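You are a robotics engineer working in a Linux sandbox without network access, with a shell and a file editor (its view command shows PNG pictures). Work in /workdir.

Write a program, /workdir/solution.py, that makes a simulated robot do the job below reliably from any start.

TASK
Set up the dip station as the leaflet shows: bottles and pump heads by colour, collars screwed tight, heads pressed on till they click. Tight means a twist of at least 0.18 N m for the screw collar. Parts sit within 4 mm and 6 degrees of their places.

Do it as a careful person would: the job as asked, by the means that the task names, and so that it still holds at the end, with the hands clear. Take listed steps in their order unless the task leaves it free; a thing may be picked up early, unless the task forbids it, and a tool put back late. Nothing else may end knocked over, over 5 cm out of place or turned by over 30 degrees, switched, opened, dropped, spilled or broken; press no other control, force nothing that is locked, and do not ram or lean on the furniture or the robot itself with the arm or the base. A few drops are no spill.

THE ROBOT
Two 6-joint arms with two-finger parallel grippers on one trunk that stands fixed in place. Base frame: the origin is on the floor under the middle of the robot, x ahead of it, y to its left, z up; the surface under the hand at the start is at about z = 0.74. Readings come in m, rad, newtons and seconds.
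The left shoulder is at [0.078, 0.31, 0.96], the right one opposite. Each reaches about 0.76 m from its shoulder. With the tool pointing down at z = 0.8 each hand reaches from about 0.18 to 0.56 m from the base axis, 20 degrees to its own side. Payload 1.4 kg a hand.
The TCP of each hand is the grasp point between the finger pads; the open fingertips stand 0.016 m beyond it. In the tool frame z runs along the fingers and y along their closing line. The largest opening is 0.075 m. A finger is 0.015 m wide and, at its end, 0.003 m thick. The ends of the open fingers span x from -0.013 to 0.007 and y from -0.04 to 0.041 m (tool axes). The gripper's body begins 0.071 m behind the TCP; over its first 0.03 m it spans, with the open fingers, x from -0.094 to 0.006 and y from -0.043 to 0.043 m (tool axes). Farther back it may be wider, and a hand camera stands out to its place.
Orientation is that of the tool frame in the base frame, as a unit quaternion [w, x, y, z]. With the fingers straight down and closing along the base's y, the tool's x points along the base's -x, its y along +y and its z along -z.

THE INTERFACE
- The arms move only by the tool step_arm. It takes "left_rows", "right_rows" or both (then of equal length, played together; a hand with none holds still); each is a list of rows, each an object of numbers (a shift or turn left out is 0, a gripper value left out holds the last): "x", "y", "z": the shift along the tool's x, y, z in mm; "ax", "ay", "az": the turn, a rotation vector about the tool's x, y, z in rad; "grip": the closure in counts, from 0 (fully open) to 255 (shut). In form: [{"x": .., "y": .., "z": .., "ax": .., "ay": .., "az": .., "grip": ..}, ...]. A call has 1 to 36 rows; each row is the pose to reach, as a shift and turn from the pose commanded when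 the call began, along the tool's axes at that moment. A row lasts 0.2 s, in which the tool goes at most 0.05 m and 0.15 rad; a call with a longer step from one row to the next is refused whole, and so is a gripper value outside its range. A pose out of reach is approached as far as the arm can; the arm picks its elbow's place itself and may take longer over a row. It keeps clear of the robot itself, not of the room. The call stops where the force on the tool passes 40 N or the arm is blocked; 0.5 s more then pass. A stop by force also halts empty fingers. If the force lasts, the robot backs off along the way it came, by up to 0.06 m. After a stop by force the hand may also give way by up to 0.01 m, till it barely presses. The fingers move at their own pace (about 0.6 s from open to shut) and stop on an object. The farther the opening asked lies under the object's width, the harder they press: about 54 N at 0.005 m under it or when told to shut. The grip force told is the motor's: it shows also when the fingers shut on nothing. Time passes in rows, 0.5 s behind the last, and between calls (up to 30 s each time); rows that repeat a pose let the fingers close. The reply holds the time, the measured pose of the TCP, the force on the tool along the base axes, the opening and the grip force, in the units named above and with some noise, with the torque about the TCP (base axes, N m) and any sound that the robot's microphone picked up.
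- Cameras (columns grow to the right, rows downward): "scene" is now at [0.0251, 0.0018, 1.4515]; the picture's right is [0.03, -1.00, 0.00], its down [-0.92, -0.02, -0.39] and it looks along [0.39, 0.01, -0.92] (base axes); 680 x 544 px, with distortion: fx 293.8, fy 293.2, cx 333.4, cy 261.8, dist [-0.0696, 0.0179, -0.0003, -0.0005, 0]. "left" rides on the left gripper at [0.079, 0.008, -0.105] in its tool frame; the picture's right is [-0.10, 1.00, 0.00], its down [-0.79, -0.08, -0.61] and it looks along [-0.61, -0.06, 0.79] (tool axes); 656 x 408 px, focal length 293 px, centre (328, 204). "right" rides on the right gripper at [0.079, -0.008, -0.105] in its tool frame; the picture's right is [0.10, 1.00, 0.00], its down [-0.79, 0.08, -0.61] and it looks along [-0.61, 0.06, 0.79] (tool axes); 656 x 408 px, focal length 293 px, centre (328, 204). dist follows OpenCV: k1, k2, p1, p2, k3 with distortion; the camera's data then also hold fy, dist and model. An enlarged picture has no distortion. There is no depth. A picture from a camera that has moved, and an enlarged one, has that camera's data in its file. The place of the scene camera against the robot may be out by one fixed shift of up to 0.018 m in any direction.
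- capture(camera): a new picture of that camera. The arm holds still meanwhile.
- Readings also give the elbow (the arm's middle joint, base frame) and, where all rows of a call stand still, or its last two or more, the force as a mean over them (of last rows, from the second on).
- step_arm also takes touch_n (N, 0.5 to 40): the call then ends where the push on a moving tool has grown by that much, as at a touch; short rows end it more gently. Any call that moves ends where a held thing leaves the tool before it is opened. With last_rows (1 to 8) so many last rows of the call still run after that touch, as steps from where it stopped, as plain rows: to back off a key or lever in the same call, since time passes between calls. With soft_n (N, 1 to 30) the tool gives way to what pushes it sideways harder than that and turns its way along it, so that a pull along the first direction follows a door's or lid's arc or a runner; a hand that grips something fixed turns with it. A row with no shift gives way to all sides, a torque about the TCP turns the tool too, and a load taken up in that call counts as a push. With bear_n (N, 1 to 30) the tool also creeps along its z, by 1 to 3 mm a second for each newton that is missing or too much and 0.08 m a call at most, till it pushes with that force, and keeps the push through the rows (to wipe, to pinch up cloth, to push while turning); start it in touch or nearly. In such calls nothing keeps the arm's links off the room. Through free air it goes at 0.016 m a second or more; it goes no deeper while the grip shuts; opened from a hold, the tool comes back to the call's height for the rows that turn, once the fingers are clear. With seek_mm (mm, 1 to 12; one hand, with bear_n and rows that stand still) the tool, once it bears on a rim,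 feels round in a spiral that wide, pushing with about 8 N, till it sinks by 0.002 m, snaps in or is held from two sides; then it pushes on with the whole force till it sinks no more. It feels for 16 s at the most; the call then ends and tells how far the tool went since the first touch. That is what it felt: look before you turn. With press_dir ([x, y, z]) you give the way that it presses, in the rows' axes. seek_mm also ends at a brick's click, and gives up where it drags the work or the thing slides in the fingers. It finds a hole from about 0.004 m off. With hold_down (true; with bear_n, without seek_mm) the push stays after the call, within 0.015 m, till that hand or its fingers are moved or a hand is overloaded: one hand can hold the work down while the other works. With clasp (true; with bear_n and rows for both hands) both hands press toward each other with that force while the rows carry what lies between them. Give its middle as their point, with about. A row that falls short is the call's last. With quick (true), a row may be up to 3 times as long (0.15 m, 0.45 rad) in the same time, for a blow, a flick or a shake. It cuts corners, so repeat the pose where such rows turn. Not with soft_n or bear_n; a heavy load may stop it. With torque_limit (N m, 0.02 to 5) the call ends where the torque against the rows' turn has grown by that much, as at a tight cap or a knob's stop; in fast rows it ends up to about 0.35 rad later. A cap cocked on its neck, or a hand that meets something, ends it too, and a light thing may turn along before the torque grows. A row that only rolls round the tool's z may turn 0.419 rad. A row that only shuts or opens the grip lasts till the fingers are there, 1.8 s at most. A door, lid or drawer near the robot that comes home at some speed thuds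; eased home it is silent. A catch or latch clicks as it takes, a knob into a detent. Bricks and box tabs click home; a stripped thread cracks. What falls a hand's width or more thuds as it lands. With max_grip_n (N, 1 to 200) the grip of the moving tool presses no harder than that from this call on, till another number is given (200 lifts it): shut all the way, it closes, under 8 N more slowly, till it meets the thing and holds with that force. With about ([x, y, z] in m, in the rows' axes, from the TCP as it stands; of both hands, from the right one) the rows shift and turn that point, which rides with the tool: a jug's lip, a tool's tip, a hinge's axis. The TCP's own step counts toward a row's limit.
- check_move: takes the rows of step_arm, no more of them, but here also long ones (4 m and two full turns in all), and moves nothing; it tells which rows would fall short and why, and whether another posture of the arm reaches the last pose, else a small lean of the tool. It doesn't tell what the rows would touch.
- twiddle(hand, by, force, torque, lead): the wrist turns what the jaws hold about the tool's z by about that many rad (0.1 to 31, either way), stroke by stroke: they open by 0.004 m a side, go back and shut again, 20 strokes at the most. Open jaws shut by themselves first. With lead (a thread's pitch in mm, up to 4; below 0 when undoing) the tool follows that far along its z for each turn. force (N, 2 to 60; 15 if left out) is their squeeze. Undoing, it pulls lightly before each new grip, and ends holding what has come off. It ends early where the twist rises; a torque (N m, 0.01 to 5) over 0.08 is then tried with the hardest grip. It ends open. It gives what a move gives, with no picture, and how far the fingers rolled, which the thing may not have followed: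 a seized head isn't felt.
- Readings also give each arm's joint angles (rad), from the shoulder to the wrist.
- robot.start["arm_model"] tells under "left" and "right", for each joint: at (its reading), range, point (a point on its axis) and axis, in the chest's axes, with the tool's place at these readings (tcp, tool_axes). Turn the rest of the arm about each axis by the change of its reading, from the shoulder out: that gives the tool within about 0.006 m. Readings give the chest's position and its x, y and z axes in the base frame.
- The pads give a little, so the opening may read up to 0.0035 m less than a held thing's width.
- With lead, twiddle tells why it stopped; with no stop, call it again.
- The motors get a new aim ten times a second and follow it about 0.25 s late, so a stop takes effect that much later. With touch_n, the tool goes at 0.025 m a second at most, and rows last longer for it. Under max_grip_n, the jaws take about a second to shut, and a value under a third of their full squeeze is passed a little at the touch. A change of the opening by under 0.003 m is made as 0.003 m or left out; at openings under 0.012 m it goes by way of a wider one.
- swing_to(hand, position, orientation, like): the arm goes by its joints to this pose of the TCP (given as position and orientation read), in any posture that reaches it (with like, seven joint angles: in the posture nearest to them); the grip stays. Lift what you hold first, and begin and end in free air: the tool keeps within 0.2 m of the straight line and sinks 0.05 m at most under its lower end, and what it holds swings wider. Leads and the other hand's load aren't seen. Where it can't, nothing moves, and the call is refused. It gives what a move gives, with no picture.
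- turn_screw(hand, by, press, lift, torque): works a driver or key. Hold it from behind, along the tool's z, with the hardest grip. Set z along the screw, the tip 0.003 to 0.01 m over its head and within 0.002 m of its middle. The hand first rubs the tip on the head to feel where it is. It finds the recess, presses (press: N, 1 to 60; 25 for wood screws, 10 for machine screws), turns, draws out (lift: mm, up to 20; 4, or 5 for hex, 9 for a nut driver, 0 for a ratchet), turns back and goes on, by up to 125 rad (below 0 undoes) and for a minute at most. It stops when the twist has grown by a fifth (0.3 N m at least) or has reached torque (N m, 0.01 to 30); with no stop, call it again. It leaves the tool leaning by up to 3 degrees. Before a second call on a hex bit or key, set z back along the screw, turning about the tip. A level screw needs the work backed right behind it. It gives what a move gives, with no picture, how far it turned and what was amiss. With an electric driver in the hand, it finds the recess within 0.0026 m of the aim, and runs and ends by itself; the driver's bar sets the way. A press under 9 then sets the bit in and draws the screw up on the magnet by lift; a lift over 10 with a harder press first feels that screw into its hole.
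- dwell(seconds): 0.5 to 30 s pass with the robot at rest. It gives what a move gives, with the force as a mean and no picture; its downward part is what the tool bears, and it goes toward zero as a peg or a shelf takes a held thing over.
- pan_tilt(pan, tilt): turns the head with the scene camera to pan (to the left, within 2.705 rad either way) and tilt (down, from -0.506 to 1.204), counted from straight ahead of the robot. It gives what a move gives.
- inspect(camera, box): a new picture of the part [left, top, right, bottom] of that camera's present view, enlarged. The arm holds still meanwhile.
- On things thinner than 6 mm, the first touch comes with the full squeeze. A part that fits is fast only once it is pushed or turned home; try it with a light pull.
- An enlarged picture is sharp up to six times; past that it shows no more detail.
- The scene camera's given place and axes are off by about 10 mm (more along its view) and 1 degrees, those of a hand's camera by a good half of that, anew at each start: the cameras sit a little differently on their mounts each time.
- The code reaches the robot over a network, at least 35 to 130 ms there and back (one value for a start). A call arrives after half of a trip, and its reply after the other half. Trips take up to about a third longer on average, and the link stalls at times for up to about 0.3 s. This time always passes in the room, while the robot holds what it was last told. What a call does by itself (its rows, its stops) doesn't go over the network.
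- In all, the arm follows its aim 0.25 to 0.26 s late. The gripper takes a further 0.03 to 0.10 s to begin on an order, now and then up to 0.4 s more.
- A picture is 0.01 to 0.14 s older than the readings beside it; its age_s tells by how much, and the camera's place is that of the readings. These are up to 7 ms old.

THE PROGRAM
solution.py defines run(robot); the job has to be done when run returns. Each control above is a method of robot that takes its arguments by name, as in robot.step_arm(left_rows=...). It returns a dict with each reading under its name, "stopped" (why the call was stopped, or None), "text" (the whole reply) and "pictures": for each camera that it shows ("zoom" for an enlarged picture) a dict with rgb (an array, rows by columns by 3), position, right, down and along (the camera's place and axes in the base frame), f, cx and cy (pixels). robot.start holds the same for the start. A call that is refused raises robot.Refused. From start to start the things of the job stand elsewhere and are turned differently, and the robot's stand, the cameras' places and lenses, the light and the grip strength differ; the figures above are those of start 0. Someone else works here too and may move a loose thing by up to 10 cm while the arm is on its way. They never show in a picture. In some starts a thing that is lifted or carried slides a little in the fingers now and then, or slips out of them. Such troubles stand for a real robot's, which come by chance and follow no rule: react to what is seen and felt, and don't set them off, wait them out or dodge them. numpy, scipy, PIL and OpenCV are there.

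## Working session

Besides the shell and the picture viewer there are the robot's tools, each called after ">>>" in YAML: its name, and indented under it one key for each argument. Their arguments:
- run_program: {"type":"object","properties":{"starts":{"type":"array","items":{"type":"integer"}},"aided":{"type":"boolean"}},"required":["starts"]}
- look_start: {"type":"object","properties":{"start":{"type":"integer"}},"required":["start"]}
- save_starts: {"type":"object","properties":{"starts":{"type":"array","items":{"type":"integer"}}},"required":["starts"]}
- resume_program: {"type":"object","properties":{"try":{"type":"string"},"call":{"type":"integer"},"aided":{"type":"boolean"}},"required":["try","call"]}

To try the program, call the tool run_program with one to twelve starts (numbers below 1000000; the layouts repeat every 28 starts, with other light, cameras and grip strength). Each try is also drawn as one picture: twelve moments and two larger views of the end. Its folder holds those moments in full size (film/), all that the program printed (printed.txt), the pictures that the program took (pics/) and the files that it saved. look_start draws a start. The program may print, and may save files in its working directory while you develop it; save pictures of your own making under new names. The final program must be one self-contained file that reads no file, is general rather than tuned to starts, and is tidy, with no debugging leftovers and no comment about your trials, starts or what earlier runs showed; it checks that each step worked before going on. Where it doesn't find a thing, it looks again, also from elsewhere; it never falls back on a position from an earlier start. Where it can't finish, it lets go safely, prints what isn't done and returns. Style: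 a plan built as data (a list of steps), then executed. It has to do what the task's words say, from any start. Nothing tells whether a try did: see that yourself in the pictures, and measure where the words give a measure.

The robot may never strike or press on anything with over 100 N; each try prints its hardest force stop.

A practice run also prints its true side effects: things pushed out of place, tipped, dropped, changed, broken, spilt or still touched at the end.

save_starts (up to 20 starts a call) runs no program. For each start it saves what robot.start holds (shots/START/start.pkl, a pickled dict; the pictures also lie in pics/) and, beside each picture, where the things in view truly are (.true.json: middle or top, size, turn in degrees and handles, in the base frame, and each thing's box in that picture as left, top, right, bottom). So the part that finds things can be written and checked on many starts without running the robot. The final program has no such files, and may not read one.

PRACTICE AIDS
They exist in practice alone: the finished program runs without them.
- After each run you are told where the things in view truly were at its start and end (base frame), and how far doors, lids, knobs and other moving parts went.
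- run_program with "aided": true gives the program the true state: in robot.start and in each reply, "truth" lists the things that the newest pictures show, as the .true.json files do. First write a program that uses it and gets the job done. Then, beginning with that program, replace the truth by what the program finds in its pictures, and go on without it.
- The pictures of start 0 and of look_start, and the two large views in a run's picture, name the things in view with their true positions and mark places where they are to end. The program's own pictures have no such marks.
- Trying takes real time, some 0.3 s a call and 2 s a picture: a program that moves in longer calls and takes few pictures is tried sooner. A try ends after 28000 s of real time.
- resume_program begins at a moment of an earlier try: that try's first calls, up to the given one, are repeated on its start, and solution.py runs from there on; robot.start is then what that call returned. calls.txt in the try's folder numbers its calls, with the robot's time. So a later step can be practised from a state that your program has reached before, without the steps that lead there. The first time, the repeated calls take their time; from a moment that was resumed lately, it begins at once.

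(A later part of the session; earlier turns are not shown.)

```bash
cd /workdir; cat src/a_math.py src/b_solid.py src/c_models.py
```

```text
from collections import namedtuple
from itertools import permutations

import cv2
import numpy as np
from scipy.linalg import block_diag
from scipy.ndimage import distance_transform_edt
from scipy.spatial import ConvexHull
from scipy.spatial.transform import Rotation

MM = 1e-3
DEG = np.pi / 180
UP = np.array([0., 0., 1.])


# ---------------------------------------------------------------- poses

def turn(vector):
    return Rotation.from_rotvec(np.asarray(vector, float)).as_matrix()


def turn_vector(matrix):
    return Rotation.from_matrix(matrix).as_rotvec()


def pose(position=(0, 0, 0), axes=None):
    out = np.eye(4)
    out[:3, 3] = position
    if axes is not None:
        out[:3, :3] = axes
    return out


def upright(position, yaw=0.):
    return pose(position, turn(UP * yaw))


def inverse(p):
    return pose(-p[:3, :3].T @ p[:3, 3], p[:3, :3].T)


def apply(p, points):
    return np.asarray(points) @ p[:3, :3].T + p[:3, 3]


def nudged(p, change):
    """A pose shifted by change[:3] and turned about its own origin by change[3:] (outer axes)."""
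    return pose(p[:3, 3] + change[:3], turn(change[3:]) @ p[:3, :3])


def shifted(p, shift):
    return pose(p[:3, 3] + shift, p[:3, :3])


def difference(a, b):
    """The change that nudges b into a."""
    return np.r_[a[:3, 3] - b[:3, 3], turn_vector(a[:3, :3] @ b[:3, :3].T)]


def tool_axes(heading, lean):
    """Fingers pointing down, leaning out by `lean` toward `heading`, closing along a level line."""
    return turn(UP * heading) @ turn([0, -lean, 0]) @ np.diag([-1., 1., -1.])


def yaw_of(p):
    return np.arctan2(p[1, 0] - p[0, 1], p[0, 0] + p[1, 1])


def tilt_of(p):
    return np.arccos(np.clip(p[2, 2], -1, 1))


def wrap(angle, period=2 * np.pi):
    return (angle + period / 2) % period - period / 2


def norm(v):
    return np.linalg.norm(v, axis=-1)


def unit(v):
    return v / np.maximum(norm(v), 1e-12)[..., None]


# ---------------------------------------------------------------- shapes

PAINTS = ('any', 'hole', 'table', 'finger', 'black', 'red', 'yellow', 'green', 'white', 'wood', 'steel')
TELLING = range(PAINTS.index('black'), len(PAINTS))


class Solid:
    """A convex piece of one paint, from its corner points in mm. Its edges are looked for unless mute."""

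    def __init__(self, points, paint, mute=False):
        points = np.asarray(points, float) * MM
        hull = ConvexHull(points)
        self.points = points[hull.vertices]
        self.paint, self.mute = PAINTS.index(paint), mute
        _, first = np.unique(np.round(hull.equations * [1e4, 1e4, 1e4, 1e5]), axis=0, return_index=True)
        self.planes = hull.equations[first]
        self.low, self.high = points.min(0), points.max(0)
        self.centre = (self.low + self.high) / 2
        self.radius = norm(points - self.centre).max()
        face = np.repeat(np.arange(len(hull.simplices)), 3)
        other = hull.neighbors.ravel()
        ends = np.stack([np.roll(hull.simplices, -k, 1).ravel() for k in (1, 2)], 1)
        left, right = hull.equations[face, :3], hull.equations[other, :3]
        keep = (face < other) & (np.sum(left * right, 1) < 1 - 1e-7)
        self.edges = np.hstack([points[ends[:, 0]], points[ends[:, 1]], left, right])[keep]


def box(x, y, z, paint, **options):
    return Solid([(a, b, c) for a in x for b in y for c in z], paint, **options)


def lathe(profile, paint, sides=24, at=(0, 0), **options):
    """A round piece from (radius, height) pairs."""
    angles = np.arange(sides) * 2 * np.pi / sides
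    grow = 2 / (1 + np.cos(np.pi / sides))
    return Solid([(at[0] + grow * r * np.cos(a), at[1] + grow * r * np.sin(a), z)
                  for r, z in profile for a in angles], paint, **options)


def rounded_box(x, y, z, radius, paint, bevels=(0, 0)):
    """A box with round upright edges, whose lower and upper edges are rounded by the bevels."""
    steps = np.radians([0, 30, 60, 90])
    rings = [(radius - bevel * (1 - np.cos(a)), level + inward * bevel * (1 - np.sin(a)))
             for level, inward, bevel in zip(z, (1, -1), bevels) for a in steps]
    points = [(cx + sx * r * np.cos(a), cy + sy * r * np.sin(a), height) for r, height in rings for a in steps
              for sx, cx in ((-1, x[0] + radius), (1, x[1] - radius)) for sy, cy in ((-1, y[0] + radius), (1, y[1] - radius))]
    return Solid(np.unique(np.round(points, 6), axis=0), paint)


def walls(x, y, z, thickness, paint, **options):
    """Four walls whose outer faces span x and y."""
    return [box((x[0], x[0] + thickness), y, z, paint, **options), box((x[1] - thickness, x[1]), y, z, paint, **options),
            box(x, (y[0], y[0] + thickness), z, paint, **options), box(x, (y[1] - thickness, y[1]), z, paint, **options)]


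class Frame:
    """A place, given in its parent's axes, and the solids that ride on it."""

    def __init__(self, name, solids=(), local=None, parent=None):
        self.name, self.solids, self.parent = name, list(solids), parent
        self.local = np.eye(4) if local is None else local

    @property
    def world(self):
        return self.local if self.parent is None else self.parent.world @ self.local

    @property
    def position(self):
        return self.world[:3, 3]

    def chain(self):
        return [self] + (self.parent.chain() if self.parent else [])

    def hand_to(self, parent):
        world = self.world
        self.parent = parent
        self.local = world if parent is None else inverse(parent.world) @ world


def cast(frames, eye, rays):
    """What each unit ray from the eye meets first: distance, normal, paint, frame and solid numbers."""
    count = len(rays)
    distance, normal = np.full(count, np.inf), np.zeros((count, 3))
    paint, owner, piece = np.zeros(count, int), np.full(count, -1), np.full(count, -1)
    for i, frame in enumerate(frames):
        world = frame.world
        origin, local = apply(inverse(world), eye), rays @ world[:3, :3]
        for j, solid in enumerate(frame.solids):
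            to_centre = solid.centre - origin
            gap = to_centre @ to_centre - solid.radius ** 2
            near = np.flatnonzero(local @ to_centre > np.sqrt(gap)) if gap > 0 else np.arange(count)
            if not len(near):
                continue
            height = solid.planes[:, :3] @ origin + solid.planes[:, 3]
            slope = local[near] @ solid.planes[:, :3].T
            slope[np.abs(slope) < 1e-12] = 1e-12
            along = -height / slope
            entries = np.where(slope < 0, along, -np.inf)
            face = entries.argmax(1)
            enter = entries[np.arange(len(near)), face]
            hit = (enter > 0) & (enter <= np.where(slope > 0, along, np.inf).min(1)) & (enter < distance[near] - 1e-7)
            near = near[hit]
            distance[near], normal[near] = enter[hit], solid.planes[face[hit], :3] @ world[:3, :3].T
            paint[near], owner[near], piece[near] = solid.paint, i, j
    return distance, normal, paint, owner, piece


def gaps(frames, points, cap=0.06):
    """How far each point is from the nearest solid at least, up to a cap."""
    out = np.full(len(points), cap)
    for frame in frames:
        local = apply(inverse(frame.world), points)
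        low, high = np.min([s.low for s in frame.solids], 0), np.max([s.high for s in frame.solids], 0)
        close = np.flatnonzero(np.all((local > low - cap) & (local < high + cap), 1))
        local = local[close]
        for solid in frame.solids:
            near = np.all((local > solid.low - cap) & (local < solid.high + cap), 1)
            gap = (local[near] @ solid.planes[:, :3].T + solid.planes[:, 3]).max(1)
            out[close[near]] = np.minimum(out[close[near]], gap)
    return out


def skin(solids, spacing):
    """Points along the solids' edges, about this far apart."""
    edges = np.vstack([solid.edges for solid in solids])
    points = np.vstack([np.linspace(e[:3], e[3:6], int(norm(e[3:6] - e[:3]) / spacing) + 2) for e in edges])
    return points[np.unique(np.round(points / spacing), axis=0, return_index=True)[1]]


# ---------------------------------------------------------------- the things of the job (mm, origin at the foot)

COLOURS = ('red', 'yellow', 'green')
POCKET_Y = (85, 0, -85)
RACK_Y = (60, 0, -60)
PLATE_TOP, POCKET_TOP, RECESS_X, RECESS_TOP = 6, 46.3, -67.7, 14
NECK_TOP, FLANGE, BARREL_TOP, STEM_TOP, RACK_TOP = 122, 110, 132, 152, 120


def station_solids(labels):
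    solids = [box((-104.8, 35.3), (-134.9, 134.9), (0, PLATE_TOP), 'black'),
              box((-47.3, -22.6), (-157, 157), (0, 3), 'black'),
              *walls((RECESS_X - 29.5, RECESS_X + 29.5), (-114.4, 114.4), (PLATE_TOP, RECESS_TOP), 4, 'black')]
    for y, colour in zip(POCKET_Y, labels):
        solids += walls((-30.5, 30.5), (y - 30.5, y + 30.5), (PLATE_TOP, POCKET_TOP), 6, 'black')
        solids.append(box((-30.7, -29.5), (y - 26.2, y + 26.2), (26, 44.4), colour))
    return solids


def bottle_solids(colour):
    return [rounded_box((-24, 24), (-24, 24), (0, 102), 5.4, colour, bevels=(1, 5)),
            lathe([(13.3, 102), (13.3, NECK_TOP)], colour), lathe([(9.2, 121), (9.2, 122.05)], 'hole'),
            box((-24.2, 24.2), (-18.1, 18.1), (49.6, 90.4), 'white'), box((-18.1, 18.1), (-24.2, 24.2), (49.6, 90.4), 'white')]


def head_solids(colour):
    """The spout points along -x."""
    return [lathe([(12.9, 0), (12.9, 20.5)], colour), lathe([(14.4, 20.3), (15, 21.2), (15, 23.2), (14.4, 24)], colour),
            box((-47.8, 0), (-3.7, 3.7), (15.1, 20.4), colour), box((-47.8, -41.3), (-3.5, 3.5), (10.2, 15.1), colour)]


RACK = [box((-35, 35), (-100, 100), (0, 3.9), 'wood'), box((-21.7, 21.7), (-99.8, 99.8), (111.8, 119.6), 'wood'),
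        *(box((-21.7, 21.7), (side * 90.2, side * 99.8), (3.9, 119.6), 'wood') for side in (-1, 1))]
PUMP = [lathe([(3, 0), (3, 69.3)], 'white', 12), lathe([(3, 69.3), (7.9, 79.5), (7.9, FLANGE)], 'white'),
        lathe([(13, FLANGE), (13, 111.8)], 'white'), lathe([(6.9, 111.8), (6.9, BARREL_TOP - 1), (6, BARREL_TOP)], 'white'),
        lathe([(4.45, BARREL_TOP), (4.45, STEM_TOP - 1), (3.6, STEM_TOP)], 'white', 16)]
COLLAR = [lathe([(18.9, 0), (18.9, 18)], 'white'), lathe([(7.5, 17), (7.5, 18.05)], 'hole')]
PAN = [rounded_box((-25, 25), (-110, 110), (0, 24), 6, 'steel', bevels=(5, 0))]
PALM = [box((-94, 2), (-43, 43), (-101, -70), 'finger', mute=True)]

# period: the turn after which a thing looks the same; it is pinched at a height, across a width, from some headings,
# with its axis through this point of the tool.
Kind = namedtuple('Kind', 'period height width headings point')
TIP, ALL_ROUND = np.array([-3, 0, 9]) * MM, np.arange(0, 360, 15)
KINDS = {'station': Kind(360, 0, 0, (), TIP), 'rack': Kind(180, 0, 0, (), TIP),
         'pan': Kind(180, 21 * MM, 50 * MM, (90, 270), TIP),
         'bottle': Kind(90, 78 * MM, 48 * MM, (0, 90, 180, 270), np.array([-4, 0, 1]) * MM),
         'pump': Kind(15, 125.5 * MM, 13.8 * MM, ALL_ROUND, TIP),
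         'collar': Kind(15, 12.5 * MM, 37.6 * MM, ALL_ROUND, TIP),
         'head': Kind(360, 15 * MM, 28 * MM, ALL_ROUND[np.abs(wrap(ALL_ROUND, 180)) <= 45], TIP)}


def finger_solids(side, with_bar):
    """One finger in tool axes, its pad at y = 0; side is the sign of y in which it opens."""
    knee = [(6.5, .5, -12.7), (6.5, 6.9, -12.7), (-29.2, .5, -12.7), (-29.2, 4.5, -12.7)]
    tip = [(5.9, .5, 14), (5.9, 2.8, 14), (-5.9, .5, 16), (-5.9, 1.8, 16), (3, .5, 16), (3, 1.8, 16),
           (-11.9, .5, 9.8), (-11.9, 2.5, 9.8)]
    root = [(6.5, 3.5, -51.2), (6.5, 22.8, -51.2), (-58.8, 2.3, -51.2), (-58.8, 12.5, -51.2),
            (6.5, 3.5, -60), (6.5, 23, -60), (-65.6, 2.3, -60), (-65.6, 14.5, -60)]
    return [*(Solid(np.array(points) * [1, side, 1], 'finger') for points in (tip + knee, knee + root)),
            box((-70, 7.5), (-36 * side * with_bar, 24 * side), (-76 if with_bar else -63, -58), 'finger', mute=True)]


# Each paint's range of redness, blueness and brightness against the grey fingers, and how sharply that range ends.
SHADES = {'table': ((-.24, .1, 3.9), (-.12, .24, 5.5), (.04, .04, .2)),
          'black': ((-.09, -.05, 2.3), (.03, .1, 4.5), (.04, .04, .2)),
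          'finger': ((-.07, -.05, 2.5), (.04, .08, 4.6), (.04, .04, .2)),
          'red': ((.6, -.45, 3), (2, .3, 5.2), (.2, .2, .2)),
          'yellow': ((.12, -2.8, 3), (.5, -.75, 5.3), (.08, .2, .2)),
          'green': ((-1.4, -1, 3), (-.4, -.2, 5.1), (.12, .1, .2)),
          'white': ((-.06, -.13, 4.3), (.07, .05, 5.8), (.04, .04, .2)),
          'steel': ((-.2, -.2, 3.5), (.08, .2, 5.8), (.04, .04, .2)),
          'wood': ((.13, -.55, 3.6), (.35, -.22, 5.2), (.06, .08, .2))}
SHADE_LOW, SHADE_HIGH, SHADE_SLACK = (
    np.array([SHADES.get(paint, ((-9,) * 3, (9,) * 3, (1,) * 3))[k] for paint in PAINTS], float) for k in range(3))
FINGER_BRIGHTNESS = 4.25
```

```bash
cd /workdir; cat src/d_vision.py
```

```text
# ---------------------------------------------------------------- pictures

class Picture:
    """A camera picture that rides on a frame whose axes are right, down and along."""

    def __init__(self, data, frame, gripper, tint):
        self.frame, self.gripper, self.tint = frame, gripper, tint
        self.f, self.centre = data['f'], np.array([data['cx'], data['cy']]) - 0.5
        self.raw = np.asarray(data['rgb'])
        self.size = np.array(self.raw.shape[1::-1])
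        self.rgb = cv2.GaussianBlur(self.raw.astype(np.float32), (0, 0), 0.8)
        self.slopes = [cv2.Scharr(self.rgb, cv2.CV_32F, *d, scale=1 / 32) for d in ((1, 0), (0, 1))]

    def project(self, points):
        local = apply(inverse(self.frame.world), points)
        return local[..., :2] * self.f / np.maximum(local[..., 2:], 1e-3) + self.centre, local[..., 2]

    def rays(self, pixels):
        local = np.hstack([(pixels - self.centre) / self.f, np.ones((len(pixels), 1))])
        return unit(local) @ self.frame.world[:3, :3].T

    def inside(self, pixels, margin=2):
        return np.all((pixels >= margin) & (pixels <= self.size - 1 - margin), -1)

    def shows(self, points):
        pixels, depth = self.project(points)
        return np.any(self.inside(pixels, -30) & (depth > 0))

    def covered(self, frames):
        """A mask of the pixels that these frames' solids cover."""
        mask = np.zeros(self.raw.shape[:2], np.uint8)
        for frame in frames:
            for solid in frame.solids:
                pixels, depth = self.project(apply(frame.world, solid.points))
                if np.sum(depth > 0.005) > 2:
                    cv2.fillConvexPoly(mask, cv2.convexHull(pixels[depth > 0.005].round().astype(np.int32)), 1)
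        return mask


def sample(image, pixels):
    pixels = np.asarray(pixels, np.float32)
    flat = pixels.reshape(-1, 2)
    rows = -(-len(flat) // 1024)
    padded = np.resize(flat, (rows, 1024, 2))
    values = cv2.remap(image, padded, None, cv2.INTER_LINEAR, borderMode=cv2.BORDER_REPLICATE)
    return values.reshape(rows * 1024, -1)[:len(flat)].reshape(*pixels.shape[:-1], -1)


def shade(rgb):
    """Redness, blueness and brightness, all as logarithms."""
    r, g, b = np.moveaxis(np.log(rgb + 10.), -1, 0)
    return np.stack([r - g, b - g, (r + g + b) / 3], -1)


def likeness(shades, paint):
    """How well each shade suits its paint, from 0 to 1."""
    off = np.maximum(np.maximum(SHADE_LOW[paint] - shades, shades - SHADE_HIGH[paint]), 0) / SHADE_SLACK[paint]
    return np.exp(-0.5 * np.sum(off ** 2, -1))


def outline(picture, frames, wanted, spacing=4.):
    """Points on the wanted frames' visible edges, with their picture normals and the paint on both sides."""
    eye = picture.frame.position
    frames = frames + picture.gripper
    found = [(np.zeros((0, 3)), np.zeros((0, 2)), np.zeros(0, int), np.zeros(0, int))]
    for i, frame in enumerate(frames):
        pieces = [j for j, solid in enumerate(frame.solids) if not solid.mute]
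        if frame not in wanted or not pieces:
            continue
        world = frame.world
        edges = np.vstack([frame.solids[j].edges for j in pieces])
        piece = np.concatenate([np.full(len(frame.solids[j].edges), j) for j in pieces])
        sight = apply(inverse(world), eye) - edges[:, :3]
        left, right = np.sum(edges[:, 6:9] * sight, 1) > 0, np.sum(edges[:, 9:] * sight, 1) > 0
        sharp = np.sum(edges[:, 6:9] * edges[:, 9:], 1) < np.cos(40 * DEG)
        keep = (left != right) | (sharp & left & right)
        a, b, piece = apply(world, edges[keep, :3]), apply(world, edges[keep, 3:6]), piece[keep]
        (pa, da), (pb, db) = picture.project(a), picture.project(b)
        length = np.where((da > 0.015) & (db > 0.015), np.minimum(norm(pb - pa), 900), 0)
        total = np.cumsum(length)
        marks = np.arange(spacing / 2, total[-1] if len(total) else 0, spacing)
        k = np.searchsorted(total, marks)
        share = np.clip((marks - total[k]) / np.maximum(length[k], 1e-9) + 1, 0, 1)
        tangent = unit(pb - pa)[k]
        found.append((a[k] + (b - a)[k] * share[:, None], tangent[:, ::-1] * [1, -1], np.full(len(k), i), piece[k]))
    points, normals, owner, piece = (np.concatenate(part) for part in zip(*found))
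    pixels, _ = picture.project(points)
    keep = picture.inside(pixels, 3)
    points, normals, owner, piece, pixels = points[keep], normals[keep], owner[keep], piece[keep], pixels[keep]
    if not len(points):
        return None
    rays = picture.rays(np.vstack([pixels + side * normals for side in (-0.7, 0.7, -3, 3)]))
    distance, normal, paint, hit_owner, hit_piece = (
        v.reshape(4, len(points), *v.shape[1:]) for v in cast(frames, eye, rays))
    own = (hit_owner[:2] == owner) & (hit_piece[:2] == piece)
    reach = norm(points - eye)
    step = 1.5 * MM + 5 * reach / picture.f
    unhidden = np.all(own | (distance[:2] > reach - step), 0)
    differs = (paint[0] != paint[1]) | (np.sum(normal[0] * normal[1], 1) < 0.8) | \
        (np.abs(np.minimum(distance[0], 9) - np.minimum(distance[1], 9)) > 3 * step)
    finger = PAINTS.index('finger')
    own_paint = np.where(own[0], paint[0], paint[1])
    clear = np.where(own_paint == finger, paint[0] != paint[1], ~np.any((paint == finger) & (distance < reach - 8 * MM), 0))
    keep = own.any(0) & unhidden & differs & clear
    sides = np.where(paint[:2] == paint[2:], paint[:2], 0).T
    if not keep.any():
        return None
    solid = (100 * owner + piece)[keep]
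    return dict(points=points[keep], pixels=pixels[keep], normals=normals[keep], sides=sides[keep], piece=piece[keep],
                owner=np.array(frames)[owner[keep]], plain=(paint[0] == paint[1])[keep], trust=np.bincount(solid)[solid] ** -.5)


def edge_candidates(picture, edge, reach, count=4):
    """For each outline point, the likeliest real edges along its normal: offsets in pixels and weights."""
    offsets = np.arange(-reach - 3, reach + 4.)
    normals = edge['normals'][:, None]
    tangents = normals[..., ::-1] * [1, -1]
    line = edge['pixels'][:, None] + offsets[:, None] * normals
    lines = np.stack([line + k * tangents for k in (-1.3, 0, 1.3)])
    gx, gy, rgb = (sample(image, lines).mean(0) for image in (*picture.slopes, picture.rgb))
    across = norm(gx * normals[..., :1] + gy * normals[..., 1:])
    along = norm(gx * tangents[..., :1] + gy * tangents[..., 1:])
    before, here, after = across[:, 2:-4], across[:, 3:-3], across[:, 4:-2]
    shades = shade(rgb) - picture.tint
    suits = likeness(shades[:, 1:-5], edge['sides'][:, :1]) * likeness(shades[:, 5:-1], edge['sides'][:, 1:])
    suits = np.maximum(suits, likeness(shades[:, :-6], edge['sides'][:, :1]) * likeness(shades[:, 6:], edge['sides'][:, 1:]))
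    floor = (1.2 + 0.02 * rgb[:, 3:-3].mean(-1)) * np.where(edge['plain'], 1, 1.8)[:, None]
    weight = here ** 2 / (here ** 2 + floor ** 2) * (here ** 2 / (here ** 2 + along[:, 3:-3] ** 2 + 1e-6)) ** 6
    weight *= (0.03 + 0.97 * suits) * ((here >= before) & (here > after)) * picture.inside(line[:, 3:-3])
    fine = offsets[3:-3] + 0.5 * (before - after) / np.minimum(before - 2 * here + after, -1e-6)
    best = np.argsort(-weight, 1)[:, :count]
    weight = np.take_along_axis(weight, best, 1)
    return np.where(weight > 0, np.take_along_axis(fine, best, 1), 0), weight


def edge_jacobian(picture, edge, free):
    """How far each outline point moves along its normal when the free frames are nudged."""
    axes = picture.frame.world[:3, :3]
    local = apply(inverse(picture.frame.world), edge['points'])
    flat = edge['normals'] * picture.f / local[:, 2:]
    pull = np.c_[flat, -np.sum(flat * local[:, :2], 1) / local[:, 2]] @ axes.T
    jacobian = np.zeros((len(pull), 6 * len(free)))
    for k, frame in enumerate(free):
        carried = np.zeros(len(pull))
        for owner in set(edge['owner']):
            carried[edge['owner'] == owner] = frame in owner.chain()
        carried -= frame in picture.frame.chain()
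        jacobian[:, 6 * k:6 * k + 6] = carried[:, None] * np.c_[pull, np.cross(edge['points'] - frame.position, pull)]
    return jacobian


def spread(shift, angle):
    """Square root of a pose's covariance, from mm and degrees (one number or one for each axis)."""
    return np.diag(np.r_[np.ones(3) * shift * MM, np.ones(3) * angle * DEG])


class Fit:
    """Moves the free frames, within the root of their covariance, till the wanted edges lie on those in the pictures."""

    STRAY = 0.15

    def __init__(self, pictures, frames, wanted, free, root):
        self.pictures, self.frames, self.wanted, self.free, self.root = pictures, frames, wanted, free, root
        self.first = [frame.local for frame in free]
        self.turns = [np.eye(3) if f.parent is None else f.parent.world[:3, :3] for f in free]
        self.state = np.zeros(len(root))
        self.random = np.random.default_rng(0)
        if not self.measure(3):
            return
        reach = int(min(3 * np.percentile(norm(self.jacobian), 80), 50))
        for width in [w for w in (reach, reach // 2, reach // 4) if w > 4] + [4, 3]:
            if not self.measure(width):
                break
            step = self.explore(width) if width > 4 else np.zeros_like(self.state)
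            self.move(self.settle(step, (2., 1.4, 1., 1., .9, .9)) if width > 3 else self.finish())

    def measure(self, width):
        parts = []
        for picture in self.pictures:
            edge = outline(picture, self.frames, self.wanted)
            if edge:
                parts.append((edge_jacobian(picture, edge, self.free) @ self.root,
                              *edge_candidates(picture, edge, width), edge['owner'], edge['trust']))
        self.owner, self.agreement, self.covariance = [], np.zeros(0), np.eye(len(self.state))
        if parts:
            self.jacobian, self.offsets, self.weights, self.owner, self.trust = (np.concatenate(part) for part in zip(*parts))
        return bool(parts)

    def explore(self, width):
        """The best of many random steps, drawn ever more narrowly."""
        pick = self.random.permutation(len(self.offsets))[:500]
        jacobian, grid = self.jacobian[pick], np.arange(-width - 6, width + 6.5, 0.5)
        size = len(self.state)
        normal = jacobian.T @ jacobian / len(pick)
        best = np.zeros((1, size))
        for blur, scatter, count in ((max(width / 6, 1.5), width * .7, 2500), (max(width / 10, 1.3), width / 4, 1500),
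                                     (1.2, width / 9, 1000)):
            table = np.log(self.STRAY + np.max(self.weights[pick, :, None] * np.exp(
                -0.5 * ((grid - self.offsets[pick, :, None]) / blur) ** 2), 1))
            root = np.linalg.cholesky(np.linalg.inv(np.eye(size) * (width / scatter) ** 2 / 3 + normal / scatter ** 2))
            steps = np.vstack([best, best[self.random.integers(len(best), size=count)] +
                               self.random.normal(size=(count, size)) @ root.T])
            cells = np.clip(((steps @ jacobian.T - grid[0]) * 2 + .5).astype(int), 0, len(grid) - 1)
            score = table[np.arange(len(pick)), cells].sum(1) * 0.4 - 0.5 * np.sum((steps + self.state) ** 2, 1)
            best = steps[np.argsort(-score)[:12]]
        settled = [self.settle(step, (2., 1.4, 1., 1.)) for step in [*best[:6], np.zeros(size)]]
        return max(settled, key=self.merit)

    def merit(self, step):
        misses = self.offsets - (self.jacobian @ step)[:, None]
        match = np.max(self.weights * np.exp(-0.5 * misses ** 2), 1)
        return 0.4 * np.log(self.STRAY + match).sum() - 0.5 * np.sum((step + self.state) ** 2)

    def solve(self, step, blur, trust=1.):
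        """The step that best meets the edges near those of the given step, and its information matrix."""
        near = self.weights * np.exp(-0.5 * ((self.offsets - (self.jacobian @ step)[:, None]) / blur) ** 2)
        share = near * np.reshape(trust, (-1, 1)) / (near.sum(1, keepdims=True) + self.STRAY) / blur ** 2
        normal = (self.jacobian.T * share.sum(1)) @ self.jacobian + np.eye(len(step))
        return np.linalg.solve(normal, self.jacobian.T @ np.sum(share * self.offsets, 1) - self.state), normal

    def settle(self, step, blurs):
        for blur in blurs:
            step, _ = self.solve(step, blur)
        return step

    def finish(self):
        """The last step, in which the points of one solid count for less: gloss and shadow shift whole edges."""
        step = self.settle(np.zeros_like(self.state), (.9,) * 3)
        self.agreement = np.max((self.weights > 0.15) * (np.abs(self.offsets - (self.jacobian @ step)[:, None]) < 1.4), 1)
        step, normal = self.solve(step, .9, self.trust)
        self.covariance = np.linalg.inv(normal)
        return step

    def move(self, step):
        self.state = self.state + step
        changes = (self.root @ self.state).reshape(-1, 6)
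        for frame, first, axes, change in zip(self.free, self.first, self.turns, changes):
            frame.local = nudged(first, np.r_[axes.T @ change[:3], axes.T @ change[3:]])

    def undo(self):
        for frame, first in zip(self.free, self.first):
            frame.local = first

    def support(self, frame=None):
        """The share of the outline (of one frame, or of all) that was found, and how many points that is."""
        found = self.agreement[[frame in (None, owner) for owner in self.owner]]
        return found.sum() / max(len(found), 1), int(found.sum())

    def weakest(self):
        """The share of the outline that was found, counted for the level shift of the last frame that it backs least."""
        if not len(self.owner):
            return 0.
        pull = np.linalg.solve(self.root.T, self.jacobian.T)[-6:-4] * MM
        found, whole = (pull * self.agreement) @ pull.T, pull @ pull.T
        return np.linalg.eigvals(np.linalg.solve(whole + 1e-3 * np.eye(2), found)).real.min()


def paint_match(picture, frames, thing):
    """How well the colours suit a thing where it should show, how well the table beside it, and how much of it shows."""
    pixels, depth = picture.project(apply(thing.world, thing.skin))
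    low, high = pixels[depth > 0.005].min(0, initial=1e4), pixels[depth > 0.005].max(0, initial=-1e4)
    grid = np.random.default_rng(0).random((900, 2)) * (high - low + 16) + low - 8
    eye, rays = picture.frame.position, picture.rays(grid)
    whole = np.sum(cast([thing], eye, rays)[3] == 0)
    _, _, paint, owner, _ = cast([thing] + [f for f in frames + picture.gripper if f is not thing], eye, rays)
    shades = shade(sample(picture.rgb, grid)) - picture.tint
    suits, table = likeness(shades, paint), likeness(shades, PAINTS.index('table'))
    shows, beside = (owner == 0) & picture.inside(grid), (paint == PAINTS.index('table')) & picture.inside(grid)
    if not shows.any():
        return 0., 0., 0.
    return min(suits[shows].mean(), 2 * (1 - table[shows].mean())), table[beside].sum() / (beside.sum() + 5), shows.sum() / whole


def paint_marks(picture, solids, place):
    """Points on a thing at this place with the paint that shows there, and points just beside it with paint -1."""
    model, eye = Frame('', solids, place), picture.frame.position
    corners = apply(place, np.vstack([solid.points for solid in solids]))
    sight = unit(corners.mean(0) - eye)
    right = unit(np.cross(sight, UP + 0.01))
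    across = np.array([right, np.cross(sight, right)])
    flat = (corners - corners.mean(0)) @ across.T
    step = np.sqrt(np.prod(np.ptp(flat, axis=0)) / 160)
    grid = np.stack(np.meshgrid(*(np.arange(low - 2.5 * step, high + 2.5 * step, step)
                                  for low, high in zip(flat.min(0), flat.max(0)))), -1)
    rays = unit(corners.mean(0) + grid.reshape(-1, 2) @ across - eye)
    distance, _, paint, owner, _ = cast([model], eye, rays)
    gap, nearest = distance_transform_edt((owner < 0).reshape(grid.shape[:2]), return_indices=True)
    distance = distance[np.ravel_multi_index(nearest, grid.shape[:2]).ravel()]
    keep = np.where(owner < 0, np.abs(gap.ravel() - 2) < 0.5, paint != PAINTS.index('hole'))
    return (eye + rays * distance[:, None] - place[:3, 3])[keep], np.where(owner < 0, -1, paint)[keep]


def scan(picture, solids, rests, known, centre, span, count=3):
    """The likeliest poses, by colour, of a thing that lies in one of these rests within a span round a centre."""
    cell, level, border = 4 * MM, 8 * MM, 64
    shades = shade(picture.rgb) - picture.tint
    open_view = 1 - picture.covered(known + picture.gripper)
    table = likeness(shades, PAINTS.index('table'))
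    contrast = {paint: likeness(shades, paint) - table for paint in {s.paint for s in solids if s.paint in TELLING}}
    contrast[-1] = -np.max(list(contrast.values()), 0)
    contrast = {paint: (image * open_view).astype(np.float32) for paint, image in contrast.items()}
    sx, sy = (np.asarray(span) / cell).astype(int)
    cells = np.stack(np.meshgrid(np.arange(-sx - border, sx + border + 1), np.arange(-sy - border, sy + border + 1),
                                 [0], indexing='ij'), -1)[:, :, 0] * cell + centre
    layers, scores = {}, []
    for rest in rests:
        marks, paints = paint_marks(picture, solids, shifted(rest, centre))
        score = np.zeros((2 * sx + 1, 2 * sy + 1), np.float32)
        for mark, paint in zip(marks + rest[:3, 3], paints):
            if paint in contrast:
                key = paint, round(mark[2] / level)
                if key not in layers:
                    pixels, depth = picture.project(cells + UP * key[1] * level)
                    layers[key] = sample(contrast[paint], pixels)[..., 0] * picture.inside(pixels) * (depth > 0)
                i, j = np.clip(np.round(mark[:2] / cell).astype(int) + border, 0, 2 * border)
                weight = 0.3 / np.sum(paints < 0) if paint < 0 else 0.7 / np.sum(paints >= 0)
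                score += weight * layers[key][i:i + 2 * sx + 1, j:j + 2 * sy + 1]
        scores.append(score)
    scores, found = np.array(scores), []
    for _ in range(count):
        k, i, j = np.unravel_index(scores.argmax(), scores.shape)
        if scores[k, i, j] < 0.25:
            break
        found.append(shifted(rests[k], cells[i + border, j + border]))
        scores[k, max(i - 5, 0):i + 6, max(j - 5, 0):j + 6] = 0
    return found
```

```bash
cd /workdir; cat src/e_arm.py
```

```text
# ---------------------------------------------------------------- arms

JOINTS = [0, 1, 3, 4, 5, 6]
FRICTION = np.array([1.2, 5.5, 1.5, 11, 10, 7.5]) * 1e-3
BACKLASH = np.array([2.7, 1.6, 1, 1, 2.5, 1]) * 1e-3
FULL_OPENING = 75 * MM


class Trouble(Exception):
    """A step didn't work; it may be tried again."""


class Linkage:
    """An arm as the robot describes it: a turning base, three parallel joints, a wrist swing and a roll."""

    def __init__(self, model, chest):
        points = apply(chest, np.array(model['point'])[JOINTS])
        axes = unit(np.array(model['axis'])[JOINTS]) @ chest[:3, :3].T
        tool = chest @ pose(model['tcp'], Rotation.from_matrix(np.array(model['tool_axes']).T).as_matrix())
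        wrist = points[4] + axes[4] * ((points[5] - points[4]) @ axes[4])
        self.base = np.r_[points[0, :2], points[1, 2]]
        self.lengths = norm(np.diff([self.base, *points[1:4], wrist], axis=0))
        self.wrist = apply(inverse(tool), wrist)
        start = self.angles(tool[None])[0]
        senses = np.sign(np.sum(axes * [difference(p, tool)[3:] for p in self.reach(start + 0.1 * np.eye(6))[0]], 1))
        self.limits = np.sort(start + senses * (np.array(model['range']).T - model['at'])[:, JOINTS], 0)

    def reach(self, angles):
        """Tool poses for rows of joint angles, and the places of shoulder, elbow, wrist pitch and wrist."""
        slopes = np.c_[np.full(len(angles), np.pi / 2), np.cumsum(angles[:, 1:4], 1)]
        out = np.c_[np.cos(angles[:, 0]), np.sin(angles[:, 0]), np.zeros(len(angles))]
        links = np.sin(slopes)[..., None] * out[:, None] + np.cos(slopes)[..., None] * UP
        joints = self.base + np.cumsum(links * self.lengths[:, None], 1)
        poses = np.tile(np.eye(4), (len(angles), 1, 1))
        poses[:, :3, :3] = Rotation.from_euler('ZYX', np.c_[angles[:, 0], slopes[:, 3], angles[:, 4]]).as_matrix() @ \
            turn(angles[:, 5:] * UP)
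        poses[:, :3, 3] = joints[:, 3] - poses[:, :3, :3] @ self.wrist
        return poses, joints

    def angles(self, poses):
        """Joint angles for tool poses; the elbow is straight for those out of reach."""
        inset, upper, lower, last = self.lengths
        wrist = poses[:, :3, 3] + poses[:, :3, :3] @ self.wrist - self.base
        heading = np.arctan2(wrist[:, 1], wrist[:, 0])
        axes = turn(-heading[:, None] * UP) @ poses[:, :3, :3]
        slope = np.arctan2(axes[:, 0, 2], axes[:, 2, 2]) % (2 * np.pi)
        out, up = norm(wrist[:, :2]) - inset - last * np.sin(slope), wrist[:, 2] - last * np.cos(slope)
        bend = np.arccos(np.clip((out ** 2 + up ** 2 - upper ** 2 - lower ** 2) / (2 * upper * lower), -1, 1))
        shoulder = np.arctan2(out, up) - np.arctan2(lower * np.sin(bend), upper + lower * np.cos(bend))
        return np.c_[heading, shoulder, bend, slope - shoulder - bend, -np.arcsin(np.clip(axes[:, 1, 2], -1, 1)),
                     np.arctan2(axes[:, 1, 0], axes[:, 1, 1])]

    def room(self, angles):
        """How far each posture is from a joint's limit or a straight elbow, in rad."""
        limit = np.minimum(angles - self.limits[0], self.limits[1] - angles).min(1)
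        return np.minimum(limit, np.minimum((angles[:, 2] - 0.2) / 2, 1.3 - np.abs(angles[:, 4])))

    def sag(self, angles, calibration):
        """What the joints truly stand beyond their readings: an offset, and a give under the arm's weight."""
        poses, joints = self.reach(angles)
        out = poses[:, None, :3, 3] - joints
        side = np.c_[-np.sin(angles[:, 0]), np.cos(angles[:, 0]), np.zeros(len(angles))]
        axes = np.stack([side, side, side, unit(np.cross(side, joints[:, 3] - joints[:, 2]))], 1)
        return calibration[:6] - np.pad(np.cross(axes, out)[..., 2] * calibration[6:10], ((0, 0), (1, 1)))

    def true_poses(self, angles, calibration):
        base, tool = self.misplacement(calibration)
        return base @ self.reach(angles + self.sag(angles, calibration))[0] @ tool

    def read_angles(self, poses, calibration):
        """The joint readings at which the tool truly stands at these poses."""
        base, tool = self.misplacement(calibration)
        angles = self.angles(inverse(base) @ poses @ inverse(tool))
        readings = angles - self.sag(angles - calibration[:6], calibration)
        readings[angles[:, 2] == 0, 2] = 0
        return readings

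    def misplacement(self, calibration):
        return nudged(pose(self.base), calibration[10:16]) @ pose(-self.base), nudged(np.eye(4), calibration[16:])

    def sensitivity(self, angles, calibration):
        """How the true pose changes with each number of the calibration."""
        here = self.true_poses(angles[None], calibration)[0]
        return np.array([difference(self.true_poses(angles[None], calibration + step)[0], here)
                         for step in np.eye(len(calibration)) * 1e-5]).T / 1e-5

    def calibration_spread(self):
        """Joint offsets, gives, and misplacements of base and tool; the base makes up for the offsets near the robot."""
        root = block_diag(np.diag([.7, 1, 1, 3.5, 2.5, 3]) * DEG, np.eye(4) * 0.025, spread((5, 5, 8), .5), spread(1, .25))
        home = self.angles(pose(self.base + [.26, 0, .05], tool_axes(0, 0))[None])[0]
        root[10:13, :10] = -self.sensitivity(home, np.zeros(len(root)))[:3, :10] @ root[:10, :10]
        return root


class Belief:
    """The joint covariance of all that is estimated, in named blocks."""

    def __init__(self):
        self.blocks, self.covariance = {}, np.zeros((0, 0))

    def loosen(self, key, root, keep=1.):
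        """Scales what is known about a block by keep, and adds doubt."""
        if key not in self.blocks:
            self.blocks[key] = slice(len(self.covariance), len(self.covariance) + len(root))
            self.covariance = np.pad(self.covariance, (0, len(root)))
        block = self.blocks[key]
        self.covariance[block] *= keep
        self.covariance[:, block] *= keep
        self.covariance[block, block] += root @ root.T

    def rows(self, parts):
        """A pose's change as a linear map of the whole state, from its map of each block."""
        out = np.zeros((6, len(self.covariance)))
        for key, part in parts.items():
            out[:, self.blocks[key]] = part
        return out


class Hand:
    """One arm: where its tool truly is, and how to move it there."""

    SLACK, JOLT = spread(1, 0.2), spread(0.6, 0.1)

    def __init__(self, robot, side, belief, hands):
        self.robot, self.side, self.belief, self.hands = robot, side, belief, hands
        start = robot.start
        self.sign = 1 if side == 'left' else -1
        self.linkage = Linkage(start['arm_model'][side], pose(start['chest position'], np.array(start['chest axes']).T))
        self.frame = Frame(side, PALM)
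        self.fingers = [Frame('finger', finger_solids(s, s == self.sign), parent=self.frame) for s in (1, -1)]
        self.told_mount = inverse(self.told_pose(start)) @ camera_pose(start['pictures'][side])
        self.camera = Frame('camera', local=self.told_mount, parent=self.frame)
        self.tint, self.held = np.zeros(3), None
        root = self.linkage.calibration_spread()
        self.calibration, self.slack, self.backlash = np.zeros(len(root)), np.zeros(6), np.zeros(6)
        belief.loosen(self, root)
        belief.loosen(self.frame, self.SLACK)
        self.angles = self.readings = self.aim = self.linkage.angles(self.told_pose(start)[None])[0]
        self.read(start)

    @property
    def pose(self):
        return self.frame.local

    def told_pose(self, reply):
        w, x, y, z = reply[self.side + '_orientation']
        return pose(reply[self.side + '_position'], Rotation.from_quat([x, y, z, w]).as_matrix())

    def locate(self, told, aims=()):
        """Takes in a reading of the tool's pose, reached by way of these joint aims."""
        readings, way = self.linkage.angles(told[None])[0], [self.readings]
        for aim in aims:
            way.append(np.clip(way[-1], aim - FRICTION, aim + FRICTION))
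        way = [self.readings, *np.where(np.abs(way - way[-1]) < 0.008, readings, way)[1:], readings]
        for step in np.diff(way, axis=0):
            self.backlash = np.clip(self.backlash - step, -BACKLASH, BACKLASH)
        moved = np.abs(way - self.readings).max()
        keep = np.exp(-moved / 0.25)
        self.belief.loosen(self.frame, self.SLACK * np.sqrt(1 - keep ** 2) + self.JOLT * min(moved / 0.006, 1) * keep, keep)
        self.readings, self.angles, self.slack = readings, readings + self.backlash, self.slack * keep
        self.frame.local = nudged(self.linkage.true_poses(self.angles[None], self.calibration)[0], self.slack)

    def read(self, reply, aims=()):
        self.locate(self.told_pose(reply), aims)
        self.opening = reply[self.side + '_opening']
        self.force = np.array(reply.get(self.side + '_mean force', reply[self.side + '_force']), float)
        self.torque = np.array(reply[self.side + '_torque'], float)
        for finger, side in zip(self.fingers, (1, -1)):
            finger.local = pose([0, side * self.opening / 2, 0])

    def dependence(self):
        return {self: self.linkage.sensitivity(self.angles, self.calibration), self.frame: np.eye(6)}

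    def correct(self, change):
        """Takes in a change of what is believed; what the calibration doesn't explain of it counts as slack."""
        self.frame.local = nudged(self.pose, self.belief.rows(self.dependence()) @ change)
        self.calibration = self.calibration + change[self.belief.blocks[self]]
        self.slack = difference(self.pose, self.linkage.true_poses(self.angles[None], self.calibration)[0])

    def call(self, name, aims=(), **arguments):
        try:
            reply = getattr(self.robot, name)(**arguments)
        except self.robot.Refused as refusal:
            raise Trouble(f'the robot refused a call: {refusal}') from None
        for hand in self.hands:
            if hand.side + '_orientation' in reply:
                hand.read(reply, aims if hand is self and not reply['stopped'] else ())
        return reply

    def picture(self, zoom=None):
        """A new picture; round a point to zoom on, it is enlarged till a pixel there is under half a millimetre."""
        if zoom is None:
            data = self.call('capture', camera=self.side)['pictures'][self.side]
        else:
            lens = self.robot.start['pictures'][self.side]
            size, point = np.array(lens['rgb'].shape[1::-1]), apply(inverse(self.camera.world), zoom)
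            half = size / 2 * np.clip(0.45 * MM * lens['f'] / point[2], 0.2, 1)
            middle = np.clip(point[:2] / point[2] * lens['f'] + [lens['cx'], lens['cy']], half, size - half)
            data = self.call('inspect', camera=self.side, box=[int(v) for v in (*middle - half, *middle + half)])['pictures']['zoom']
        self.locate(camera_pose(data) @ inverse(self.told_mount))
        fingers = [Frame('finger', f.solids, f.local, self.frame) for f in self.fingers]
        return Picture(data, self.camera, [self.frame] + fingers, self.tint)

    def postures(self, poses):
        return self.linkage.read_angles(np.asarray(poses), self.calibration)

    def follow(self, path, opening=None, rest=1, **options):
        """Plays true tool poses, leading each joint by its friction and backlash. What load or push there is stays."""
        band = FRICTION + BACKLASH
        lead = np.clip((self.aim - self.angles) / band, -1, 1)
        self.aim, aims, last = self.angles + lead * band, [], self.angles
        for angles in self.postures([nudged(p, -self.slack) for p in path]):
            lead, last = np.clip(lead + (angles - last) / 0.003, -1, 1), angles
            aims.append(angles + lead * band)
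        return self.play(aims + aims[-1:] * rest, opening, **options)

    def play(self, aims, opening=None, **options):
        """Plays joint aims as rows, until a call is stopped."""
        for first in range(0, len(aims), 36):
            start, *poses = self.linkage.reach(np.array([self.aim, *aims[first:first + 36]]))[0]
            steps = [difference(inverse(start) @ p, np.eye(4)) * [1e3, 1e3, 1e3, 1, 1, 1] for p in poses]
            rows = [dict(zip(('x', 'y', 'z', 'ax', 'ay', 'az'), map(float, step))) for step in steps]
            if opening is not None:
                rows[0]['grip'] = int(np.clip(255 * (1 - opening / FULL_OPENING), 0, 255))
            if 'bear_n' in options:
                options['press_dir'] = [float(v) for v in -start[2, :3]]
            reply = self.call('step_arm', aims[first:first + 36], **{self.side + '_rows': rows}, **options)
            self.aim = self.readings if reply['stopped'] or 'bear_n' in options else aims[first + len(rows) - 1]
            if reply['stopped']:
                break
        return reply

    def still(self, rows=1, opening=None, **options):
        return self.play([self.aim] * rows, opening, **options)

    def move(self, goal, step=0.02, **options):
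        return self.follow(between(self.pose, goal, step), **options)

    def settle(self, goal, tolerance=0.8 * MM, tries=5):
        """Brings the tool, or the foot of what it holds, onto a goal close by. Returns the miss that is left."""
        point = self.held.local if self.held else np.eye(4)
        for attempt in range(tries + 1):
            miss = difference(goal @ point, self.pose @ point)
            if attempt == tries or norm(miss * [1, 1, .35, .04, .04, .06]) < tolerance:
                return miss
            self.move(goal, rest=0)


def camera_pose(data):
    return pose(data['position'], Rotation.from_matrix(np.array([data['right'], data['down'], data['along']]).T).as_matrix())


def between(a, b, step, long_way=False):
    """Poses on the straight way from a to b, b included; the turn about the upright is made apart from the rest."""
    spin = yaw_of(b[:3, :3] @ a[:3, :3].T)
    lean = turn_vector(turn(-UP * spin) @ b[:3, :3] @ a[:3, :3].T)
    spin -= long_way * np.sign(spin) * 2 * np.pi
    count = int(max(norm(b[:3, 3] - a[:3, 3]), 0.3 * (abs(spin) + norm(lean))) / step) + 1
    shares = np.arange(1, count + 1)[:, None] / count
    poses = np.tile(np.eye(4), (count, 1, 1))
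    poses[:, :3, 3] = a[:3, 3] + shares * (b[:3, 3] - a[:3, 3])
    poses[:, :3, :3] = turn(shares * spin * UP) @ turn(shares * lean) @ a[:3, :3]
    return poses
```

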